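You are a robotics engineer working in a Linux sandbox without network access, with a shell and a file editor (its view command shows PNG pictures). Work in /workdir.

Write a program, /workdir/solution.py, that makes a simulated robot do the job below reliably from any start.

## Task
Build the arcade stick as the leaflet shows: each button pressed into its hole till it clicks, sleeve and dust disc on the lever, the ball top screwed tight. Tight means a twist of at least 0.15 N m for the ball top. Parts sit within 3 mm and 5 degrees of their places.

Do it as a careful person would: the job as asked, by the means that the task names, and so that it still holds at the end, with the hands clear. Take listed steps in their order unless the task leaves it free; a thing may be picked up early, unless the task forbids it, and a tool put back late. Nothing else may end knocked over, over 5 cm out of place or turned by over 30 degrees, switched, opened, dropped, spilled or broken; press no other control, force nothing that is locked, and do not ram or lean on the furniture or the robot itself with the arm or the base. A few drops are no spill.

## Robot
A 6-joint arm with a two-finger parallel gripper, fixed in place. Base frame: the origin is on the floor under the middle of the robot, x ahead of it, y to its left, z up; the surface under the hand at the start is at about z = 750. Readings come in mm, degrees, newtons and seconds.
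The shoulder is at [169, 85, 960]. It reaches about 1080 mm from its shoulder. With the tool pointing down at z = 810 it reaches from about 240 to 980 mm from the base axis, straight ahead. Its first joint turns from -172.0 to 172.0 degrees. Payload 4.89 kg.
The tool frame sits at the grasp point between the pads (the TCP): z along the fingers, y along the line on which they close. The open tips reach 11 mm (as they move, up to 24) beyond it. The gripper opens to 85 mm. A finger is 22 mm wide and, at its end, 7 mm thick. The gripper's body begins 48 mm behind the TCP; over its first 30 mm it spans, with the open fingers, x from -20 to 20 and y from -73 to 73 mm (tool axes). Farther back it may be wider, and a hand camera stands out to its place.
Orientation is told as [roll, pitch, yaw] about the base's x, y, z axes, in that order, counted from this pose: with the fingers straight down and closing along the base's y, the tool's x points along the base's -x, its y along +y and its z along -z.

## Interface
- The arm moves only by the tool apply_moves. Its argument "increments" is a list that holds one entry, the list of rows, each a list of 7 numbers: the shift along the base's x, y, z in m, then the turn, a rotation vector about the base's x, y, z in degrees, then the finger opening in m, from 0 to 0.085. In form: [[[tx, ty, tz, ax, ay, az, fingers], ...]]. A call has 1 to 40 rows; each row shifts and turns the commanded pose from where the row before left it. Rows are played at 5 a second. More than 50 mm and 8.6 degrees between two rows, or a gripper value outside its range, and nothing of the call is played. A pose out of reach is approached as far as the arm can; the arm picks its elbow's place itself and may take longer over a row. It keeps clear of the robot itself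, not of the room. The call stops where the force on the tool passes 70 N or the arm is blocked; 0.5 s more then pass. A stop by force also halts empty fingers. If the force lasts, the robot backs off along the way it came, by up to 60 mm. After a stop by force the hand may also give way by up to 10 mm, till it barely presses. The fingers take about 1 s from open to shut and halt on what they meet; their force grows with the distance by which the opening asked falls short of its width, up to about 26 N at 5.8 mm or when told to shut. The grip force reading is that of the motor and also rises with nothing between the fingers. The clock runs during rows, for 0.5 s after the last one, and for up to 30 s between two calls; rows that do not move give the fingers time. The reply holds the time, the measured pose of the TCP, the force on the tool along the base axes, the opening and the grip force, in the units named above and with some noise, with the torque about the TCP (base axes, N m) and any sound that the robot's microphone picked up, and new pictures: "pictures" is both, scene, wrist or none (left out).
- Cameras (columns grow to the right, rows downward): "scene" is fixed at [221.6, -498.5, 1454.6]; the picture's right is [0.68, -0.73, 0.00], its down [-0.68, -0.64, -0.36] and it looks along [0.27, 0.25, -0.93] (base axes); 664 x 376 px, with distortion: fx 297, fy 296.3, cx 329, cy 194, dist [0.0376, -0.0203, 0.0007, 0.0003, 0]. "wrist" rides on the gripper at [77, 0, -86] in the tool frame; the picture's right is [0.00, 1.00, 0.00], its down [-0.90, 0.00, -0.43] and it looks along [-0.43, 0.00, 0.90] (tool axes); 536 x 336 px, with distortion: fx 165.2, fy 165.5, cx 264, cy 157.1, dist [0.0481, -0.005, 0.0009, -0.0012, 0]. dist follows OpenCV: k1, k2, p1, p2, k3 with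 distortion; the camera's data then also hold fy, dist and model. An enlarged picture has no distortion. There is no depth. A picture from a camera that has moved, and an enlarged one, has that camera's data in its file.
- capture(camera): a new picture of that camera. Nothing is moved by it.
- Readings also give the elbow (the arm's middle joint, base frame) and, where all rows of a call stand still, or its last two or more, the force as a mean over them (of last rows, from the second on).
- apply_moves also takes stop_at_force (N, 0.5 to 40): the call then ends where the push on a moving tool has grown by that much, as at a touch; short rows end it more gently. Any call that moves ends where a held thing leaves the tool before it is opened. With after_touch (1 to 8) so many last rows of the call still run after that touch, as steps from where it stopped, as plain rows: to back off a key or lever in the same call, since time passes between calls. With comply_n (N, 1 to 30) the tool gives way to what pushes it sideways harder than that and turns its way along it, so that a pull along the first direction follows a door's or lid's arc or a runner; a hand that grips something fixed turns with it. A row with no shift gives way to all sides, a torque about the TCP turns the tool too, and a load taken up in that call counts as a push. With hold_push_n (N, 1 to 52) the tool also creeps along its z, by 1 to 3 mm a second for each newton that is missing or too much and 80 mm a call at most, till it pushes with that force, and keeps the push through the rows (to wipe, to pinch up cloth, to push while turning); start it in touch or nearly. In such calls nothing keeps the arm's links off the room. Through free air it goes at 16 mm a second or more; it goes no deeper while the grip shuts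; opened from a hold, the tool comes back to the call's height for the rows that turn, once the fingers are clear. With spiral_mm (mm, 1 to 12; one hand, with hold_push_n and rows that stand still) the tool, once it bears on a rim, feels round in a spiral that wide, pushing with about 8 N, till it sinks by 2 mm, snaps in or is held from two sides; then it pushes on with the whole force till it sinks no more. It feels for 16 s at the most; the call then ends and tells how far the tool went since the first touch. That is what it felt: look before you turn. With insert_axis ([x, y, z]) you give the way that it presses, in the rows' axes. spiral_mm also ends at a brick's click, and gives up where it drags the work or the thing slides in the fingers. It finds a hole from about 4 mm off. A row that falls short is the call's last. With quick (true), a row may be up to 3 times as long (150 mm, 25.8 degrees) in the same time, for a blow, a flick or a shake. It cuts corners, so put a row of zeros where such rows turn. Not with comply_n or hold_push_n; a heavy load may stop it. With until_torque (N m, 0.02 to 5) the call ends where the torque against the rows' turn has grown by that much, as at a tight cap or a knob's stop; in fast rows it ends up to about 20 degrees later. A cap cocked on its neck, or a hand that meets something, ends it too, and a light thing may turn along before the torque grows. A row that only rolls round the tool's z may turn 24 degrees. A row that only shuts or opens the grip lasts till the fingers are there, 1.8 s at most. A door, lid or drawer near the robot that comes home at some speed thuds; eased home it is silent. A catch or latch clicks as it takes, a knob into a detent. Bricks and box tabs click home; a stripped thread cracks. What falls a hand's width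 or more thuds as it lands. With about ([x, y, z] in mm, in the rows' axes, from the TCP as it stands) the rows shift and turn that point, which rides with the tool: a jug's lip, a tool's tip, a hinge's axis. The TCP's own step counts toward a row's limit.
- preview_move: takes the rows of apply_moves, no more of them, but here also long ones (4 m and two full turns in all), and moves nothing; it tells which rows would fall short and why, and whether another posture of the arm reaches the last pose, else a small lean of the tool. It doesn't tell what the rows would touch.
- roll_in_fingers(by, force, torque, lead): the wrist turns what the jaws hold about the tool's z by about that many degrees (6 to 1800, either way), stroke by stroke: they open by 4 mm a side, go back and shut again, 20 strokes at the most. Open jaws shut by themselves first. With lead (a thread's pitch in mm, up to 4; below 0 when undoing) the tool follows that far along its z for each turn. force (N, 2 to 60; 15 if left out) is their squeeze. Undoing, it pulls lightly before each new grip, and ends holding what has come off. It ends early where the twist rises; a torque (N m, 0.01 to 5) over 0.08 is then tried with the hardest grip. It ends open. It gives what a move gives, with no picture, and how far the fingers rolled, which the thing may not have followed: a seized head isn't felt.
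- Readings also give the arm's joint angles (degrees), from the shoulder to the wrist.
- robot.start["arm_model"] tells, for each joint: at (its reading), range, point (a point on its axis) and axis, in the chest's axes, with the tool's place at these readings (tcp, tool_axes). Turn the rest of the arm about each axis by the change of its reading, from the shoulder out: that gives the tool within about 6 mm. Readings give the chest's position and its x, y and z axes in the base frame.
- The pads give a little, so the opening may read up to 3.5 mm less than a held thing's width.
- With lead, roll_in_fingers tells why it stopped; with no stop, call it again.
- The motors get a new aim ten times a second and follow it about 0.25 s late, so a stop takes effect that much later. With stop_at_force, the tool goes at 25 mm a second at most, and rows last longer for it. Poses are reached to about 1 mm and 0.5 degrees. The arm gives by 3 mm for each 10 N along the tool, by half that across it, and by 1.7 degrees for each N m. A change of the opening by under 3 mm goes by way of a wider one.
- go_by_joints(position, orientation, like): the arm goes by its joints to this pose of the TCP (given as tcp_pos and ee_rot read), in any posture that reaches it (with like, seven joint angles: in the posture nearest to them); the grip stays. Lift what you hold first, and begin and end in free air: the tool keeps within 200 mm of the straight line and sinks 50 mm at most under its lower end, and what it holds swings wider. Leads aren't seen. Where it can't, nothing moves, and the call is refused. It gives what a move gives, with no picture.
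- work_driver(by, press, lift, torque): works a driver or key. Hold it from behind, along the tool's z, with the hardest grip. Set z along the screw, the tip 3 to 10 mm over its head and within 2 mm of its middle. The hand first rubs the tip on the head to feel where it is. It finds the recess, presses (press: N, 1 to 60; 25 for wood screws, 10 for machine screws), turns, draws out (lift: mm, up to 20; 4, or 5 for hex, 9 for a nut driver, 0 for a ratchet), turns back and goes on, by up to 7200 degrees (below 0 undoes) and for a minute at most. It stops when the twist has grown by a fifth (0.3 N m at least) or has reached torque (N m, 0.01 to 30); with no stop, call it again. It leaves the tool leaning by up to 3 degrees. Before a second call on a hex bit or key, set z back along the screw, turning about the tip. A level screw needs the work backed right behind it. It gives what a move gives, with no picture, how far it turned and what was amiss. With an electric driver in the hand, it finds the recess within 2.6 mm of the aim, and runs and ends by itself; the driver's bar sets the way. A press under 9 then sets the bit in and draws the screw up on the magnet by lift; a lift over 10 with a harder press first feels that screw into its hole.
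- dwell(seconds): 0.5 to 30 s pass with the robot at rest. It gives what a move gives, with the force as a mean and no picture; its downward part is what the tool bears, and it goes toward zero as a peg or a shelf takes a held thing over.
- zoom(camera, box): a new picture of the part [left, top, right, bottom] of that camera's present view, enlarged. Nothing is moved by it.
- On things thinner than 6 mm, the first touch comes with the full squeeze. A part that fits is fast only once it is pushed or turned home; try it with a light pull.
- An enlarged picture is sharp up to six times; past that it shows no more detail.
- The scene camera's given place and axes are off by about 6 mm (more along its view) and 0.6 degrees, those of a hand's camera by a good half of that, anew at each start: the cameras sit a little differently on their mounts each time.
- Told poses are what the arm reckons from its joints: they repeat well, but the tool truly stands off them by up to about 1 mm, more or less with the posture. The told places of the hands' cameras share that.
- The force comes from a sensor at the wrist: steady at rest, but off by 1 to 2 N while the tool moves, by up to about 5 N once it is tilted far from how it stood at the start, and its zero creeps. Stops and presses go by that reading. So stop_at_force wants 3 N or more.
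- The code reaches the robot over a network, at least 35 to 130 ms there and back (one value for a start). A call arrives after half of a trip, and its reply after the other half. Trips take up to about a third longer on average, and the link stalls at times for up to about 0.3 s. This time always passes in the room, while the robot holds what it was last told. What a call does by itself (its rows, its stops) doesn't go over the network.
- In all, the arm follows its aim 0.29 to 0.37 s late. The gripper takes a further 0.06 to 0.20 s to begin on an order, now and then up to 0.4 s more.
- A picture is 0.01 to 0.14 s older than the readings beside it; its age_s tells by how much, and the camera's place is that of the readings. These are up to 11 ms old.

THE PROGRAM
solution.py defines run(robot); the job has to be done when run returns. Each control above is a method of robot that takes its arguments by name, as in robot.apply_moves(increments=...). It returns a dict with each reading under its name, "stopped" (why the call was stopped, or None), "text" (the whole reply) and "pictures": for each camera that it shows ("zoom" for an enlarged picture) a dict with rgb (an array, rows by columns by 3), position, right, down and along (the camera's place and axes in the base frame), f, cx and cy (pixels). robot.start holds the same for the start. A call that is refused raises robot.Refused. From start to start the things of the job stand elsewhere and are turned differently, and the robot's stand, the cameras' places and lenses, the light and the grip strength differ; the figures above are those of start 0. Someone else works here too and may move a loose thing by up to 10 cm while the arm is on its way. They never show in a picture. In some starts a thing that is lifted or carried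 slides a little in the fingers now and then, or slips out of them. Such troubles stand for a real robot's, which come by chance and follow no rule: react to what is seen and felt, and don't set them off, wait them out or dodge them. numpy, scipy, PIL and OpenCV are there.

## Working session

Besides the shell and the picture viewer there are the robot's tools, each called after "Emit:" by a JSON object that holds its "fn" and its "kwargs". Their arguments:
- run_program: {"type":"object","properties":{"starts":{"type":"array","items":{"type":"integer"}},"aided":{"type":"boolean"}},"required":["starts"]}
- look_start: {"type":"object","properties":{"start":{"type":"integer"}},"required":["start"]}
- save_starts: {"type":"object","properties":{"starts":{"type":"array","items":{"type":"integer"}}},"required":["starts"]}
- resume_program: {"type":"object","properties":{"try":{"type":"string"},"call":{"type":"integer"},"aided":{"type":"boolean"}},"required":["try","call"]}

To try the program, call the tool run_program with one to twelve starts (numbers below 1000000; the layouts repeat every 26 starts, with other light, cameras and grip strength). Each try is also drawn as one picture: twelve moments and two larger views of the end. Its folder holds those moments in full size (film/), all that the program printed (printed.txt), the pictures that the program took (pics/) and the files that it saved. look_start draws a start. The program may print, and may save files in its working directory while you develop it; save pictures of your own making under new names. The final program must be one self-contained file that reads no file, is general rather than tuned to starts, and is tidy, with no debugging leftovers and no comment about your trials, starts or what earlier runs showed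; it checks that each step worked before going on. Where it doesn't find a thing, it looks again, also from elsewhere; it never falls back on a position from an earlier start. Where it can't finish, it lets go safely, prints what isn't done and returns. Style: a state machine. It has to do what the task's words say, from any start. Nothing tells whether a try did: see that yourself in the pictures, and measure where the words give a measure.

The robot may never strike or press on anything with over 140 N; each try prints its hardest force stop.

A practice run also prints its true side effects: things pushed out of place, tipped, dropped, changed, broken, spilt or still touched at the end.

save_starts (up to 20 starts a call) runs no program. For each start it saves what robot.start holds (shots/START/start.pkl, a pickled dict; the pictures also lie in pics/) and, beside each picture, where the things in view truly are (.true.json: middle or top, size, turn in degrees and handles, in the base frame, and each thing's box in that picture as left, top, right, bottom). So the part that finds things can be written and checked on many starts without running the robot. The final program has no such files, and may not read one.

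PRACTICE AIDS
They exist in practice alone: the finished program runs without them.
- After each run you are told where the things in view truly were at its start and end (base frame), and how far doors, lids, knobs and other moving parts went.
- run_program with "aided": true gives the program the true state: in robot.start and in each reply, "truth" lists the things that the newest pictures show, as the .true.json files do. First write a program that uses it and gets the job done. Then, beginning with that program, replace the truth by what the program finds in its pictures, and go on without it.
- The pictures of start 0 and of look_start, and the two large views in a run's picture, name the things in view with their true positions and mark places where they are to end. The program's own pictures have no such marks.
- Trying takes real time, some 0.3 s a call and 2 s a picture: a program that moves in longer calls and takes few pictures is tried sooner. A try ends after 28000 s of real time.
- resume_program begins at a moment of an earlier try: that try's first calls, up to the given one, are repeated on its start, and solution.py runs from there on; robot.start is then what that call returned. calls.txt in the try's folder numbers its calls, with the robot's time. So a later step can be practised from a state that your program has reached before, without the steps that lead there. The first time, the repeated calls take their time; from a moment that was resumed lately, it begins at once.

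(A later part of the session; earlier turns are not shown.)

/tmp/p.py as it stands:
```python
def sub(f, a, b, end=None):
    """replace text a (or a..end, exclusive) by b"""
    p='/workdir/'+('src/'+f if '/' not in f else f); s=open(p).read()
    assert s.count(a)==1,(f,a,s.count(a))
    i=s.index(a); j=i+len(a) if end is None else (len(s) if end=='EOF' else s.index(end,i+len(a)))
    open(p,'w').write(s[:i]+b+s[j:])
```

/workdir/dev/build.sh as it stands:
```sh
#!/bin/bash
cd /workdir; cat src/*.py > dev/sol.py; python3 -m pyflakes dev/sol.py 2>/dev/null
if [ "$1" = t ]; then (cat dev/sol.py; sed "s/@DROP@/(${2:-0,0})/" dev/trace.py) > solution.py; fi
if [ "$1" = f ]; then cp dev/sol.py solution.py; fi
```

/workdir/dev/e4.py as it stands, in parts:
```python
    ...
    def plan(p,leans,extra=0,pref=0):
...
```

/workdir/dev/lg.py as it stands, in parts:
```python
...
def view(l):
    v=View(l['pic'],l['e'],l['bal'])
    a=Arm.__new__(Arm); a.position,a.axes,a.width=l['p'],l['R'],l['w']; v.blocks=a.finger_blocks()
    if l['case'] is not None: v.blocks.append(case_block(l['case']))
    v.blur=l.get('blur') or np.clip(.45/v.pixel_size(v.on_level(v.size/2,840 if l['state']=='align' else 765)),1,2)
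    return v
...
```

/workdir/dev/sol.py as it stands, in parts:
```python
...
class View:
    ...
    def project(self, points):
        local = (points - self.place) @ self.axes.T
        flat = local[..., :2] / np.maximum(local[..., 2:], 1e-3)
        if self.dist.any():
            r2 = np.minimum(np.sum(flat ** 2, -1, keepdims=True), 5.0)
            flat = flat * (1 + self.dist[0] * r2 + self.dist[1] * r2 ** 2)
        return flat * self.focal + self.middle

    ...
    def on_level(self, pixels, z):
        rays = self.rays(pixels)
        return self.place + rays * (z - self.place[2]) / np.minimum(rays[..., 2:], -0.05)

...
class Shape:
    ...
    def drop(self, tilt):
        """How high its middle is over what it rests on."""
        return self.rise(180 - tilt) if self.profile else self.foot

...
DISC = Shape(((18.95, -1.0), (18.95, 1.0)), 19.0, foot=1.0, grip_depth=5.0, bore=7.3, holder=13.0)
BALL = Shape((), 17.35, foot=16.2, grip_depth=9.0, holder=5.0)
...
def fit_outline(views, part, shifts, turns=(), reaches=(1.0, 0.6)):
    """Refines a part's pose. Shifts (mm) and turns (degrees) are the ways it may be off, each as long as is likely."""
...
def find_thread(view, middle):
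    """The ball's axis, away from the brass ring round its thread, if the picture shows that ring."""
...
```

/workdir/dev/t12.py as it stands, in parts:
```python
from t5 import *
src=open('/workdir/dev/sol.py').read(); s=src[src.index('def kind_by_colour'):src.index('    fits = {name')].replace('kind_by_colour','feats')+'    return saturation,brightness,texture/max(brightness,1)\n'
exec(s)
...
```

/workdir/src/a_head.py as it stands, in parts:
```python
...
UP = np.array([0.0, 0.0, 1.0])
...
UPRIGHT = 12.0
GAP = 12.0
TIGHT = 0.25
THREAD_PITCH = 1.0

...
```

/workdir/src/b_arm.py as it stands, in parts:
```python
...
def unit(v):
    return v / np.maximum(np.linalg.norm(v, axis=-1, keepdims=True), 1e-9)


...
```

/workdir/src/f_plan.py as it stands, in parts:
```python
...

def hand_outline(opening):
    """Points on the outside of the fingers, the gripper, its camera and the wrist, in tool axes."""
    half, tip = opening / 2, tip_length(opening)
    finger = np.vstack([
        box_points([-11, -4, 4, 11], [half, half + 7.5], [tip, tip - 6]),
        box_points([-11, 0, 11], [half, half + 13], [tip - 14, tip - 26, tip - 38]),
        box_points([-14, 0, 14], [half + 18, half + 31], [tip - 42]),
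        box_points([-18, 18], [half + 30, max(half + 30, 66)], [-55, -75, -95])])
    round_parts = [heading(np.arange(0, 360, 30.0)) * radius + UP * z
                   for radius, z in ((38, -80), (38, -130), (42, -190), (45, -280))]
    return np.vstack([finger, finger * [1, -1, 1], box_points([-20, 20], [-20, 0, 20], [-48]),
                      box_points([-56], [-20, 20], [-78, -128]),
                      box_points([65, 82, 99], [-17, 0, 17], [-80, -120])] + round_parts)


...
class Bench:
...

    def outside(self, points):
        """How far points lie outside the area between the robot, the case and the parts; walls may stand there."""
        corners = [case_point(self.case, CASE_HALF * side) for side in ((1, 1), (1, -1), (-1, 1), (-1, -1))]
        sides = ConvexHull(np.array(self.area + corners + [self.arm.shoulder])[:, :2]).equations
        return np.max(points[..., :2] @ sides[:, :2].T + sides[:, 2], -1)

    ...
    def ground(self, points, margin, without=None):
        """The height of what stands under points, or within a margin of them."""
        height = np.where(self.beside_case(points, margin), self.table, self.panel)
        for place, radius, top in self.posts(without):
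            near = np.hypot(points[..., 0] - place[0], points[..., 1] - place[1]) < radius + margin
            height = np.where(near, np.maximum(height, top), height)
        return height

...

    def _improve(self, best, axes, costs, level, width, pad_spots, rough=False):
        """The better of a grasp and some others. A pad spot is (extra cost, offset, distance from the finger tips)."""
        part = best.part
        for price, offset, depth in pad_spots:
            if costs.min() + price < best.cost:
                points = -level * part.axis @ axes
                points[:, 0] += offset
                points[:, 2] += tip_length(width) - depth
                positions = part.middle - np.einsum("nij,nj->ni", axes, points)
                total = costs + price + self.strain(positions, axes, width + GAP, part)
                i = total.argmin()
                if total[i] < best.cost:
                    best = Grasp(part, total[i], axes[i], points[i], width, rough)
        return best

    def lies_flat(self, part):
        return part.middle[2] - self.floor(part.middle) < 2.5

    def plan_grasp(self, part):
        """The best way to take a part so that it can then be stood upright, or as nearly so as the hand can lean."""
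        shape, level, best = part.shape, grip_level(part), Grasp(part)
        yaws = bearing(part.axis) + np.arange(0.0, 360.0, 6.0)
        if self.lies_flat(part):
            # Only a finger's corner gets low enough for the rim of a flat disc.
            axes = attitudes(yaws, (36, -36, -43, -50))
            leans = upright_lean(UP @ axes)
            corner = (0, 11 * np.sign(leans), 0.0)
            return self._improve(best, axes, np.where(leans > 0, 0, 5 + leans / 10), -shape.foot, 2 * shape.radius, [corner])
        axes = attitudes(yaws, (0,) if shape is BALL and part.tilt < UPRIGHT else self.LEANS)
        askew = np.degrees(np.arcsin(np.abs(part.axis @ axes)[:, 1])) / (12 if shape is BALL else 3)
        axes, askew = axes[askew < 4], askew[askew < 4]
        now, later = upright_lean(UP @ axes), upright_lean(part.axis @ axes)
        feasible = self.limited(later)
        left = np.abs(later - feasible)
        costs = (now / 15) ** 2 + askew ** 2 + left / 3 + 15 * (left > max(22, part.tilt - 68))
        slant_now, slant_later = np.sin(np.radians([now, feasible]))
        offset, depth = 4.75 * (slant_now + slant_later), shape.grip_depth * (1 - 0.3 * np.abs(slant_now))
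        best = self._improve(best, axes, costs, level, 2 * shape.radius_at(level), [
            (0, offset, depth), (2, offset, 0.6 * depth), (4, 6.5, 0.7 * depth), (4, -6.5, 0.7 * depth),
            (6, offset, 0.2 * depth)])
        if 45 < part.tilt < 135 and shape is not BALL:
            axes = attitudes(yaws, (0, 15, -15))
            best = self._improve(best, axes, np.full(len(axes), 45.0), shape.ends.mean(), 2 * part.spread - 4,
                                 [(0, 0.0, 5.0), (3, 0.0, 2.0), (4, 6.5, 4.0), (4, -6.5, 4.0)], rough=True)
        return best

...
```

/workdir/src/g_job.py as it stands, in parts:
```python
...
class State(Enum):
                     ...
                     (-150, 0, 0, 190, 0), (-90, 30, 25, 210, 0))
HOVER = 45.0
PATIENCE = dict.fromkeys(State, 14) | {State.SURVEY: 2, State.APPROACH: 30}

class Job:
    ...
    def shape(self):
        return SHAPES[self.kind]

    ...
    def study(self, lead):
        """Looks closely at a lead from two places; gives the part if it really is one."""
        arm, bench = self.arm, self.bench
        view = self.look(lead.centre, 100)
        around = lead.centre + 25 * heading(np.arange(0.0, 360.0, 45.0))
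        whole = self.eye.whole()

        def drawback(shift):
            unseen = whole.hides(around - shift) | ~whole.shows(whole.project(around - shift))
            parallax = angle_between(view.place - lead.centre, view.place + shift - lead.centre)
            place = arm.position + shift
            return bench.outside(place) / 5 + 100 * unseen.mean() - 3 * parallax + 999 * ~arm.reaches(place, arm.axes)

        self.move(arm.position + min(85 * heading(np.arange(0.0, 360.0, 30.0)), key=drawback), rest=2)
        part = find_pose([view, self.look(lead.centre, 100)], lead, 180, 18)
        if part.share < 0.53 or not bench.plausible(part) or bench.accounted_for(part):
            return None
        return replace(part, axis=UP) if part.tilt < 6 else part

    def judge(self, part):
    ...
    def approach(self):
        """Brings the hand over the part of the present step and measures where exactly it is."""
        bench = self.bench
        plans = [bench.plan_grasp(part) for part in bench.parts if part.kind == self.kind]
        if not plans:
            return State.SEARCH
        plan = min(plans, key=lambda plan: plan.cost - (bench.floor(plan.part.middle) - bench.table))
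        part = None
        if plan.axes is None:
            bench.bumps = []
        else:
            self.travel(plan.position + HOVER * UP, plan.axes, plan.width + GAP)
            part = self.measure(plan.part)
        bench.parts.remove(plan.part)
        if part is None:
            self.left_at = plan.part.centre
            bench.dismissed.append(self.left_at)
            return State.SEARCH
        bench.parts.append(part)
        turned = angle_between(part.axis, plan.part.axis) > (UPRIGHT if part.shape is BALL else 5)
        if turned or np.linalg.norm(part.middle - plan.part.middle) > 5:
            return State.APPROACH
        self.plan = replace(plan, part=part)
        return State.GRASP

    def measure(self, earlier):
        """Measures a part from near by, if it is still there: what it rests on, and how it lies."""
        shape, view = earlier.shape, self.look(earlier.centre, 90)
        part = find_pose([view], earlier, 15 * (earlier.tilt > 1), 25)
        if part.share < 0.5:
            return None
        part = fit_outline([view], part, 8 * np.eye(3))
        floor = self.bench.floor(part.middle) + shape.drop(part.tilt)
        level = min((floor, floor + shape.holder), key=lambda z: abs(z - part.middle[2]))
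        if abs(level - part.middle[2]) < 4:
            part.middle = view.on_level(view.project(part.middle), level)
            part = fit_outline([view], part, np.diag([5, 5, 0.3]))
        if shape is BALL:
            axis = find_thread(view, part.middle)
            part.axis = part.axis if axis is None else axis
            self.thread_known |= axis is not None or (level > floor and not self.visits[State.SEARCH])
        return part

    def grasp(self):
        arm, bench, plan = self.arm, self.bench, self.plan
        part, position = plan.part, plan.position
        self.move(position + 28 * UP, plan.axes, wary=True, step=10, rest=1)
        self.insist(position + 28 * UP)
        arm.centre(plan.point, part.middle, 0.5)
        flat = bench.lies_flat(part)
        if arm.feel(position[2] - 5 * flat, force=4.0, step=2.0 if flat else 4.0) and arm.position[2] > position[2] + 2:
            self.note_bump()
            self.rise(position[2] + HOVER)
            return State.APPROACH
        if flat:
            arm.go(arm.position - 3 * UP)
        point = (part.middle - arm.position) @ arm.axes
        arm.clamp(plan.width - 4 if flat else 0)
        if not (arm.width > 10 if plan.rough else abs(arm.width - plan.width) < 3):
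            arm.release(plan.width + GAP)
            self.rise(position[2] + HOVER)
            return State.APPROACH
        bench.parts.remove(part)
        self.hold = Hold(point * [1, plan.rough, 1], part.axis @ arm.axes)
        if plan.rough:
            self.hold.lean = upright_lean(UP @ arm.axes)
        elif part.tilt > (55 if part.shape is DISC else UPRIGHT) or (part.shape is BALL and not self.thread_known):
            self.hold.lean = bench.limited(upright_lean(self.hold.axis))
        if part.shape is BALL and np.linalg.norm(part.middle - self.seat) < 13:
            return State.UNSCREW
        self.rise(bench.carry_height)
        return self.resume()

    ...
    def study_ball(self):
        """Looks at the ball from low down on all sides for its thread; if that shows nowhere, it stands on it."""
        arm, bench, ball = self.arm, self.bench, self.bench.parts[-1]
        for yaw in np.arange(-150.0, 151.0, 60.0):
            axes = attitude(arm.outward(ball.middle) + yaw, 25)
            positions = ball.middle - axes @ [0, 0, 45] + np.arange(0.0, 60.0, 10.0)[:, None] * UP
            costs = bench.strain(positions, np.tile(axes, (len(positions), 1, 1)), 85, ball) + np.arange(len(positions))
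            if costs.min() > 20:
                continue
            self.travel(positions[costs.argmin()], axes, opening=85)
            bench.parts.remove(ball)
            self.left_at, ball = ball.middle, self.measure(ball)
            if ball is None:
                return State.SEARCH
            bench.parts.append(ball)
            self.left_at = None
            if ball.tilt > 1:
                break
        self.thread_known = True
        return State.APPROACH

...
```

View /workdir/pics/m.png

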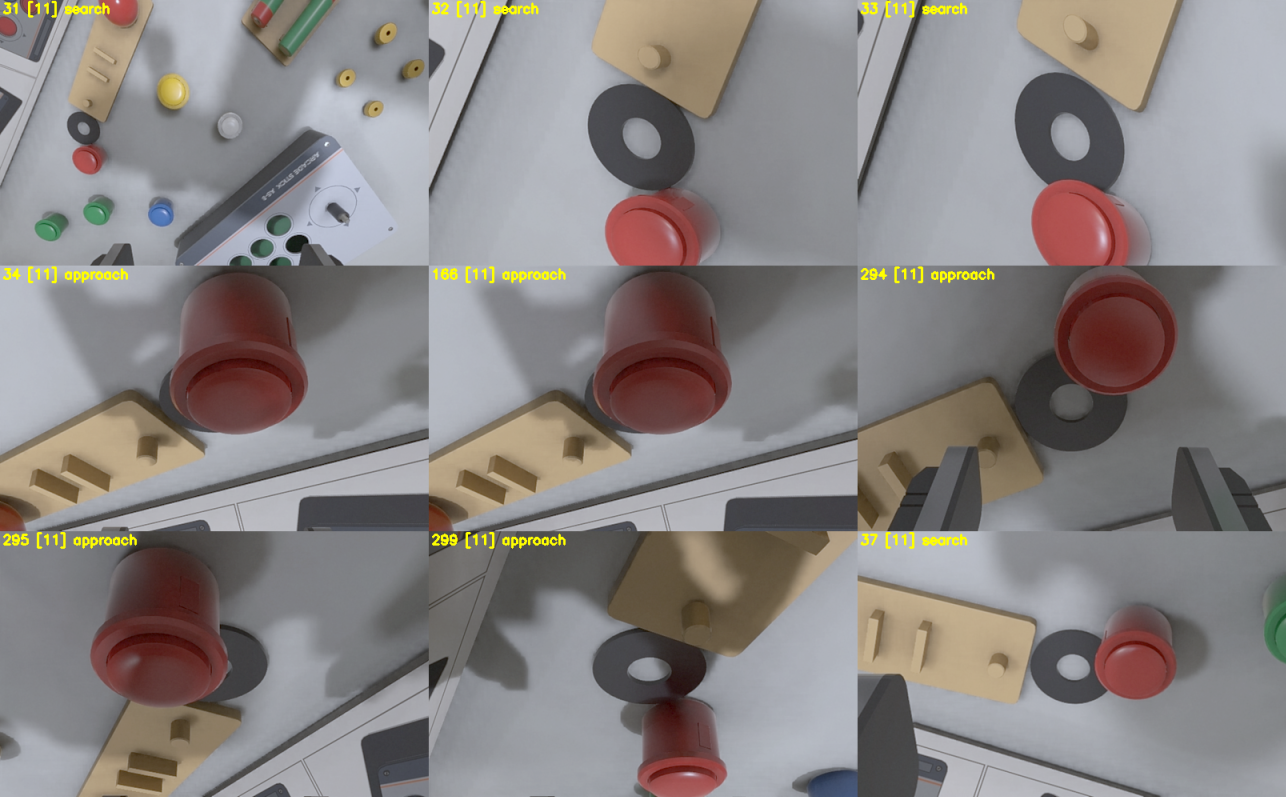

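```bash
cd /workdir && cp -r src bak/src_d && cat > /tmp/e1.py <<'EOF'
import sys
sys.path.insert(0,'/workdir/dev')
from p import sub
sub('g_job.py','''            bench.parts.remove(ball)
            self.left_at, ball = ball.middle, self.measure(ball)
            if ball is None:
                return State.SEARCH
            bench.parts.append(ball)
            self.left_at = None
            if ball.tilt > 1:
''','''            bench.parts[-1] = ball = self.measure(ball) or ball
            if ball.tilt > 1:
''')
sub('g_job.py','''        return replace(part, axis=UP) if part.tilt < 6 else part
''','''        return bench.settle(view, replace(part, axis=UP) if part.tilt < 6 else part)
''')
sub('g_job.py','''        part = fit_outline([view], part, 8 * np.eye(3))
        floor =''','''        part = fit_outline([view], part, 8 * np.eye(3))
        settled = self.bench.settle(view, part)
        if settled is not part:
            part = fit_outline([view], settled, np.diag([5, 5, 0.3]))
        if shape is BALL:
            axis = find_thread(view, part.middle)
            on_holder = part.middle[2] > self.bench.table + shape.foot + shape.holder / 2
            part.axis = part.axis if axis is None else axis
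            self.thread_known |= axis is not None or (on_holder and not self.visits[State.SEARCH])
        return part

''',end='    def grasp(self):')
sub('g_job.py','''            part = self.measure(plan.part)
        bench.parts.remove''','''            part = self.measure(plan.part)
            bench.tried += [plan.axes] * (part is None)
        bench.parts.remove''')
sub('g_job.py','HOVER = 45.0\n','')
sub('a_head.py','GAP = 12.0\n','GAP = 12.0\nHOVER = 45.0\n')
sub('f_plan.py','''    def outside(self, points):''','''    def settle(self, view, part):
        """Moves a part along the line of sight onto the table, the case or its holder, if it is nearly there."""
        lowest = self.floor(part.middle) + part.shape.drop(part.tilt)
        level = min((lowest, lowest + part.shape.holder), key=lambda z: abs(z - part.middle[2]))
        if abs(level - part.middle[2]) > 4:
            return part
        return replace(part, middle=view.on_level(view.project(part.middle), level))

    def outside(self, points):''')
sub('f_plan.py','''    def _improve(self''','''    def blind(self, part, positions, axes):
        """Whether something stands between a part and the hand's camera, for tool poses."""
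        sights = unit(positions + axes @ CAMERA_PLACE - part.centre)
        points = part.centre + sights[:, None] * np.arange(10.0, 120.0, 8.0)[:, None]
        return np.any(points[..., 2] < self.ground(points, 0, part), 1)

    def _improve(self''')
sub('f_plan.py','''                i = total.argmin()''','''                total += 10 * self.blind(part, positions + HOVER * UP, axes)
                i = total.argmin()''')
sub('f_plan.py','''def hand_outline(opening):''','''CAMERA_PLACE = np.array([77.0, 0.0, -86.0])


def hand_outline(opening):''')
sub('f_plan.py','''        return part.middle[2] - self.floor(part.middle) < 2.5''','''        return part.shape is DISC and part.middle[2] - self.floor(part.middle) < 7''')
sub('f_plan.py','''            corner = (0, 11 * np.sign(leans), 0.0)
            return self._improve(best, axes, np.where(leans > 0, 0, 5 + leans / 10), -shape.foot, 2 * shape.radius, [corner])
''','''            costs = np.where(leans > 0, 0, 5 + leans / 10) + (20 * (part.axis @ axes)[:, 1]) ** 2
            return self._improve(best, axes, costs, -shape.foot, 2 * shape.radius, [(0, 11 * np.sign(leans), 0.0)])
''')
EOF
python3 /tmp/e1.py; cat dev/p.py; grep -n "def measure" -A20 src/g_job.py; cat src/d_case.py | sed -n 1,180p
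```

```text
def sub(f, a, b, end=None):
    """replace text a (or a..end, exclusive) by b"""
    p='/workdir/'+('src/'+f if '/' not in f else f); s=open(p).read()
    assert s.count(a)==1,(f,a,s.count(a))
    i=s.index(a); j=i+len(a) if end is None else (len(s) if end=='EOF' else s.index(end,i+len(a)))
    open(p,'w').write(s[:i]+b+s[j:])
330:    def measure(self, earlier):
331-        """Measures a part from near by, if it is still there: what it rests on, and how it lies."""
332-        shape, view = earlier.shape, self.look(earlier.centre, 90)
333-        part = find_pose([view], earlier, 15 * (earlier.tilt > 1), 25)
334-        if part.share < 0.5:
335-            return None
336-        part = fit_outline([view], part, 8 * np.eye(3))
337-        settled = self.bench.settle(view, part)
338-        if settled is not part:
339-            part = fit_outline([view], settled, np.diag([5, 5, 0.3]))
340-        if shape is BALL:
341-            axis = find_thread(view, part.middle)
342-            on_holder = part.middle[2] > self.bench.table + shape.foot + shape.holder / 2
343-            part.axis = part.axis if axis is None else axis
344-            self.thread_known |= axis is not None or (on_holder and not self.visits[State.SEARCH])
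345-        return part
346-
347-    def grasp(self):
348-        arm, bench, plan = self.arm, self.bench, self.plan
349-        part, position = plan.part, plan.position
350-        self.move(position + 28 * UP, plan.axes, wary=True, step=10, rest=1)

# ---------------------------------------------------------------- edges in pictures

@dataclass
class Edges:
    """Where a picture shows the lines that pass through some model points."""
    pixels: np.ndarray
    normals: np.ndarray
    found: np.ndarray

    def misses(self, view, points):
        return np.sum((view.project(points) - self.pixels) * self.normals, -1)[self.found]


def find_edges(view, points, across, along, reach, kind):
    """Searches across model lines for a thin dark "line", a "rise" in brightness, or "any" change of colour."""
    pixels = view.project(points)
    tangents = unit(view.project(points + 0.1 * along) - pixels)
    normals = tangents[:, ::-1] * [1, -1]
    normals *= np.sign(np.sum((view.project(points + 0.1 * across) - pixels) * normals, -1, keepdims=True) + 1e-9)
    scale = view.pixel_size(points.mean(0))
    steps = np.arange(-int(2 * reach / scale) - 10, int(2 * reach / scale) + 11) / 2
    lines = pixels[:, None] + steps[:, None] * normals[:, None]
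    strips = np.mean([sample(view.rgb, lines + side * tangents[:, None]) for side in (-2, -1, 0, 1, 2)], 0)
    strips = (strips + 12) / (strips.mean(1, keepdims=True) + 12) if kind == "any" else np.log(strips + 12)
    if kind == "line":
        grey = gaussian_filter1d(strips.mean(2), 1.5, axis=1)
        flank = int(np.clip(round(1.6 / scale), 4, 9))
        depth = np.minimum(np.roll(grey, flank, 1), np.roll(grey, -flank, 1)) - grey
        response = np.where(depth > 0.01, gaussian_filter1d(grey, 1.5, axis=1, order=2), 0) * 12
    elif kind == "rise":
        response = gaussian_filter1d(strips.min(2), 2.5, axis=1, order=1) * 2
    else:
        response = np.linalg.norm(gaussian_filter1d(strips, 2.2, axis=1, order=1), axis=2) * 4
    peaks = (response >= np.roll(response, 1, 1)) & (response >= np.roll(response, -1, 1))
    peaks &= np.abs(steps) <= reach / scale
    nearness = np.exp(-0.7 * (steps * scale / reach) ** 2)
    best = np.argmax(np.where(peaks, np.minimum(response, 0.6) * nearness, -1), 1).clip(1, len(steps) - 2)
    left, top, right = (response[np.arange(len(best)), best + i] for i in (-1, 0, 1))
    shift = steps[best] + 0.25 * np.clip((right - left) / np.maximum(2 * top - left - right, 1e-6), -1, 1)
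    hits = pixels + shift[:, None] * normals
    return Edges(hits, normals, peaks.any(1) & (top > 0.035) & view.shows(hits, 4))


def robust_fit(misses, values, tolerance, trust):
    """Finds values that make the misses (mm) small; misses far beyond the tolerance hardly count.

    The values are expected within about 1 of zero. Trust is the weight of all misses together against that.
    """
    steps = np.eye(len(values))
    for _ in range(6):
        miss = misses(values)
        slopes = np.stack([misses(values + 0.001 * step) - miss for step in steps]) / 0.001
        weighted = slopes * trust / max(len(miss), 1) / (1 + (miss / tolerance) ** 2)
        values = values - np.linalg.solve(weighted @ slopes.T + steps, weighted @ miss + values)
    return values


class Plan:
    """A picture laid flat on a level: a map of it from above."""

    def __init__(self, view, z, middle, half, cell):
        self.cell = cell
        xs, ys = (np.arange(m - h, m + h, cell) for m, h in zip(middle[:2], np.broadcast_to(half, 2)))
        self.points = np.stack([*np.meshgrid(xs, ys), np.full((len(ys), len(xs)), z)], -1)
        pixels = view.project(self.points)
        self.seen = view.shows(pixels) & ((self.points - view.place) @ view.axes[2] > 1)
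        blur = np.clip(0.45 * cell / max(view.pixel_size(at_height(middle, z)), 0.01), 0.4, 3.0)
        self.rgb = sample(cv2.GaussianBlur(view.rgb.astype(np.float32), (0, 0), blur), pixels)

    def slopes(self, image, blur):
        smooth = cv2.GaussianBlur(np.log(image + 12), (0, 0), blur)
        seen = self.seen if image.ndim == 2 else self.seen[..., None]
        return [np.gradient(smooth, axis=axis) * seen for axis in (1, 0)]

    def gather(self, fields, offsets, weights):
        """For each place, the mean of the weighted fields at the given offsets from it."""
        cells = np.rint(offsets[:, :2] / self.cell).astype(int)
        half = np.abs(cells).max()
        total = 0
        for image, weight in zip(fields, weights):
            kernel = np.zeros((2 * half + 1, 2 * half + 1), np.float32)
            np.add.at(kernel, (cells[:, 1] + half, cells[:, 0] + half), weight / len(cells))
            total = total + cv2.filter2D(image.astype(np.float32), -1, kernel, borderType=cv2.BORDER_CONSTANT)
        return total


# ---------------------------------------------------------------- the case

def ring(middle, radius, count, height=0.0):
    """Points of a level circle and their outward directions, side by side."""
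    outward = heading(np.arange(count) * 360.0 / count)
    return np.hstack([at_height(middle, height) + radius * outward, outward])


STRIPE = np.array([[x, STRIPE_Y, 0, 0, 1, 0] for x in np.arange(-112.0, 113, 4)])


def case_marks(filled, fine):
    """The panel's marks as (points and directions, kind of edge), with buttons in the first so many holes."""
    holes = list(zip(HOLES, HOLE_RADII))
    lever = ring(LEVER, LEVER_RING, 64)
    empty = [ring(place, radius + 2.5 * fine, 40) for place, radius in holes[filled:]]
    if not fine:
        rims = [ring(place, radius + 1.5, 40, 1.5) for place, radius in holes[2:filled]]
        return [(lever, "line"), (np.vstack(empty + rims + [STRIPE]), "rise")]
    marks = [(np.vstack(empty + [lever]), "line"), (STRIPE, "rise")]
    tops = [ring(place, radius - 2.6, 30, SEAT + 4.7) for place, radius in holes[:filled]]
    return marks + [(np.vstack(tops), "any")] if tops else marks


def on_case(pose, marks):
    """Takes marks to the base frame. A case's pose is x, y, the panel's z, and yaw."""
    axes = turn(UP * pose[3])
    return pose[:3] + marks[:, :3] @ axes.T, marks[:, 3:] @ axes.T


def case_point(pose, place, height=0.0):
    return pose[:3] + turn(UP * pose[3]) @ at_height(place, height)


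def case_block(pose):
    """The case as a box: its middle, axes and half sizes."""
    return case_point(pose, (0, 0), -CASE_HEIGHT / 2), turn(UP * pose[3]), np.r_[CASE_HALF, CASE_HEIGHT / 2 - 0.5]


def search_case(view, z, middle, half, filled):
    """The pose at which the pattern of holes fits a picture best, and how well (0 to 1)."""
    plan = Plan(view, z, middle, half, 2.5)
    dx, dy = plan.slopes(plan.rgb.min(2), 1.0)
    strength = np.hypot(dx, dy) + 0.05
    marks = case_marks(filled, fine=False)[1][0]
    best = (-1.0, None)
    for yaw in np.arange(0.0, 360.0, 3.0):
        offsets, outward = on_case(np.array([0, 0, 0, yaw]), marks)
        score = plan.gather([dx / strength, dy / strength], offsets, outward.T[:2])
        cell = np.unravel_index(score.argmax(), score.shape)
        if score[cell] > best[0]:
            best = (float(score[cell]), np.r_[plan.points[cell], yaw])
    return best


def case_edges(view, pose, filled, reach):
    sightings = []
    for marks, kind in case_marks(filled, fine=reach < 2):
        points, across = on_case(pose, marks)
        sightings.append((marks, find_edges(view, points, across, np.cross(UP, across), reach, kind)))
    return sightings


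def case_misses(view, pose, sightings):
    return np.concatenate([edges.misses(view, on_case(pose, marks)[0]) for marks, edges in sightings])


def fit_case(view, guess, filled, height_play=0.7):
    """Refines the case's pose in a picture. Returns the pose, the marks seen and the share of them that agree."""
    scale, play = view.pixel_size(guess[:3]), np.array([10.0, 10.0, height_play, 5.0])
    values = np.zeros(4)
    for reach in (6.0, 3.0, 1.3, 0.9):
        sightings = case_edges(view, guess + play * values, filled, reach)
        values = robust_fit(lambda v: case_misses(view, guess + play * v, sightings) * scale, values, reach / 6, 1000)
    pose = guess + play * values
    shown = sum(view.shows(view.project(on_case(pose, marks)[0]), 4).sum() for marks, _ in sightings)
    agreeing = np.sum(np.abs(case_misses(view, pose, sightings)) * scale < max(0.3, 0.5 * scale))
    return pose, sightings, agreeing / max(shown, 80)


def calibrate(shots, pose):
    """The hand camera's mount error and the case's pose that explain all (view, marks seen), and the worst misfit."""
    def misses(values):
        for view, sightings in shots:
            view.correct(values[:6])
            yield case_misses(view, values[6:], sightings) * view.pixel_size(values[6:9])

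    def doubts(values):
        return np.r_[values[:6] / [4, 4, 4, 0.5, 0.5, 0.5], (values[8] - TABLE_Z - CASE_HEIGHT) / 2]

    values = least_squares(lambda v: np.concatenate([*misses(v), doubts(v)]), np.r_[np.zeros(6), pose],
                           loss="soft_l1", f_scale=0.5).x
    return values[:6], values[6:], max(np.median(np.abs(miss)) for miss in misses(values))
```

```bash
cd /workdir && dev/build.sh t && python3 -c "import ast;ast.parse(open('solution.py').read())"
```

```text
(no output)
```

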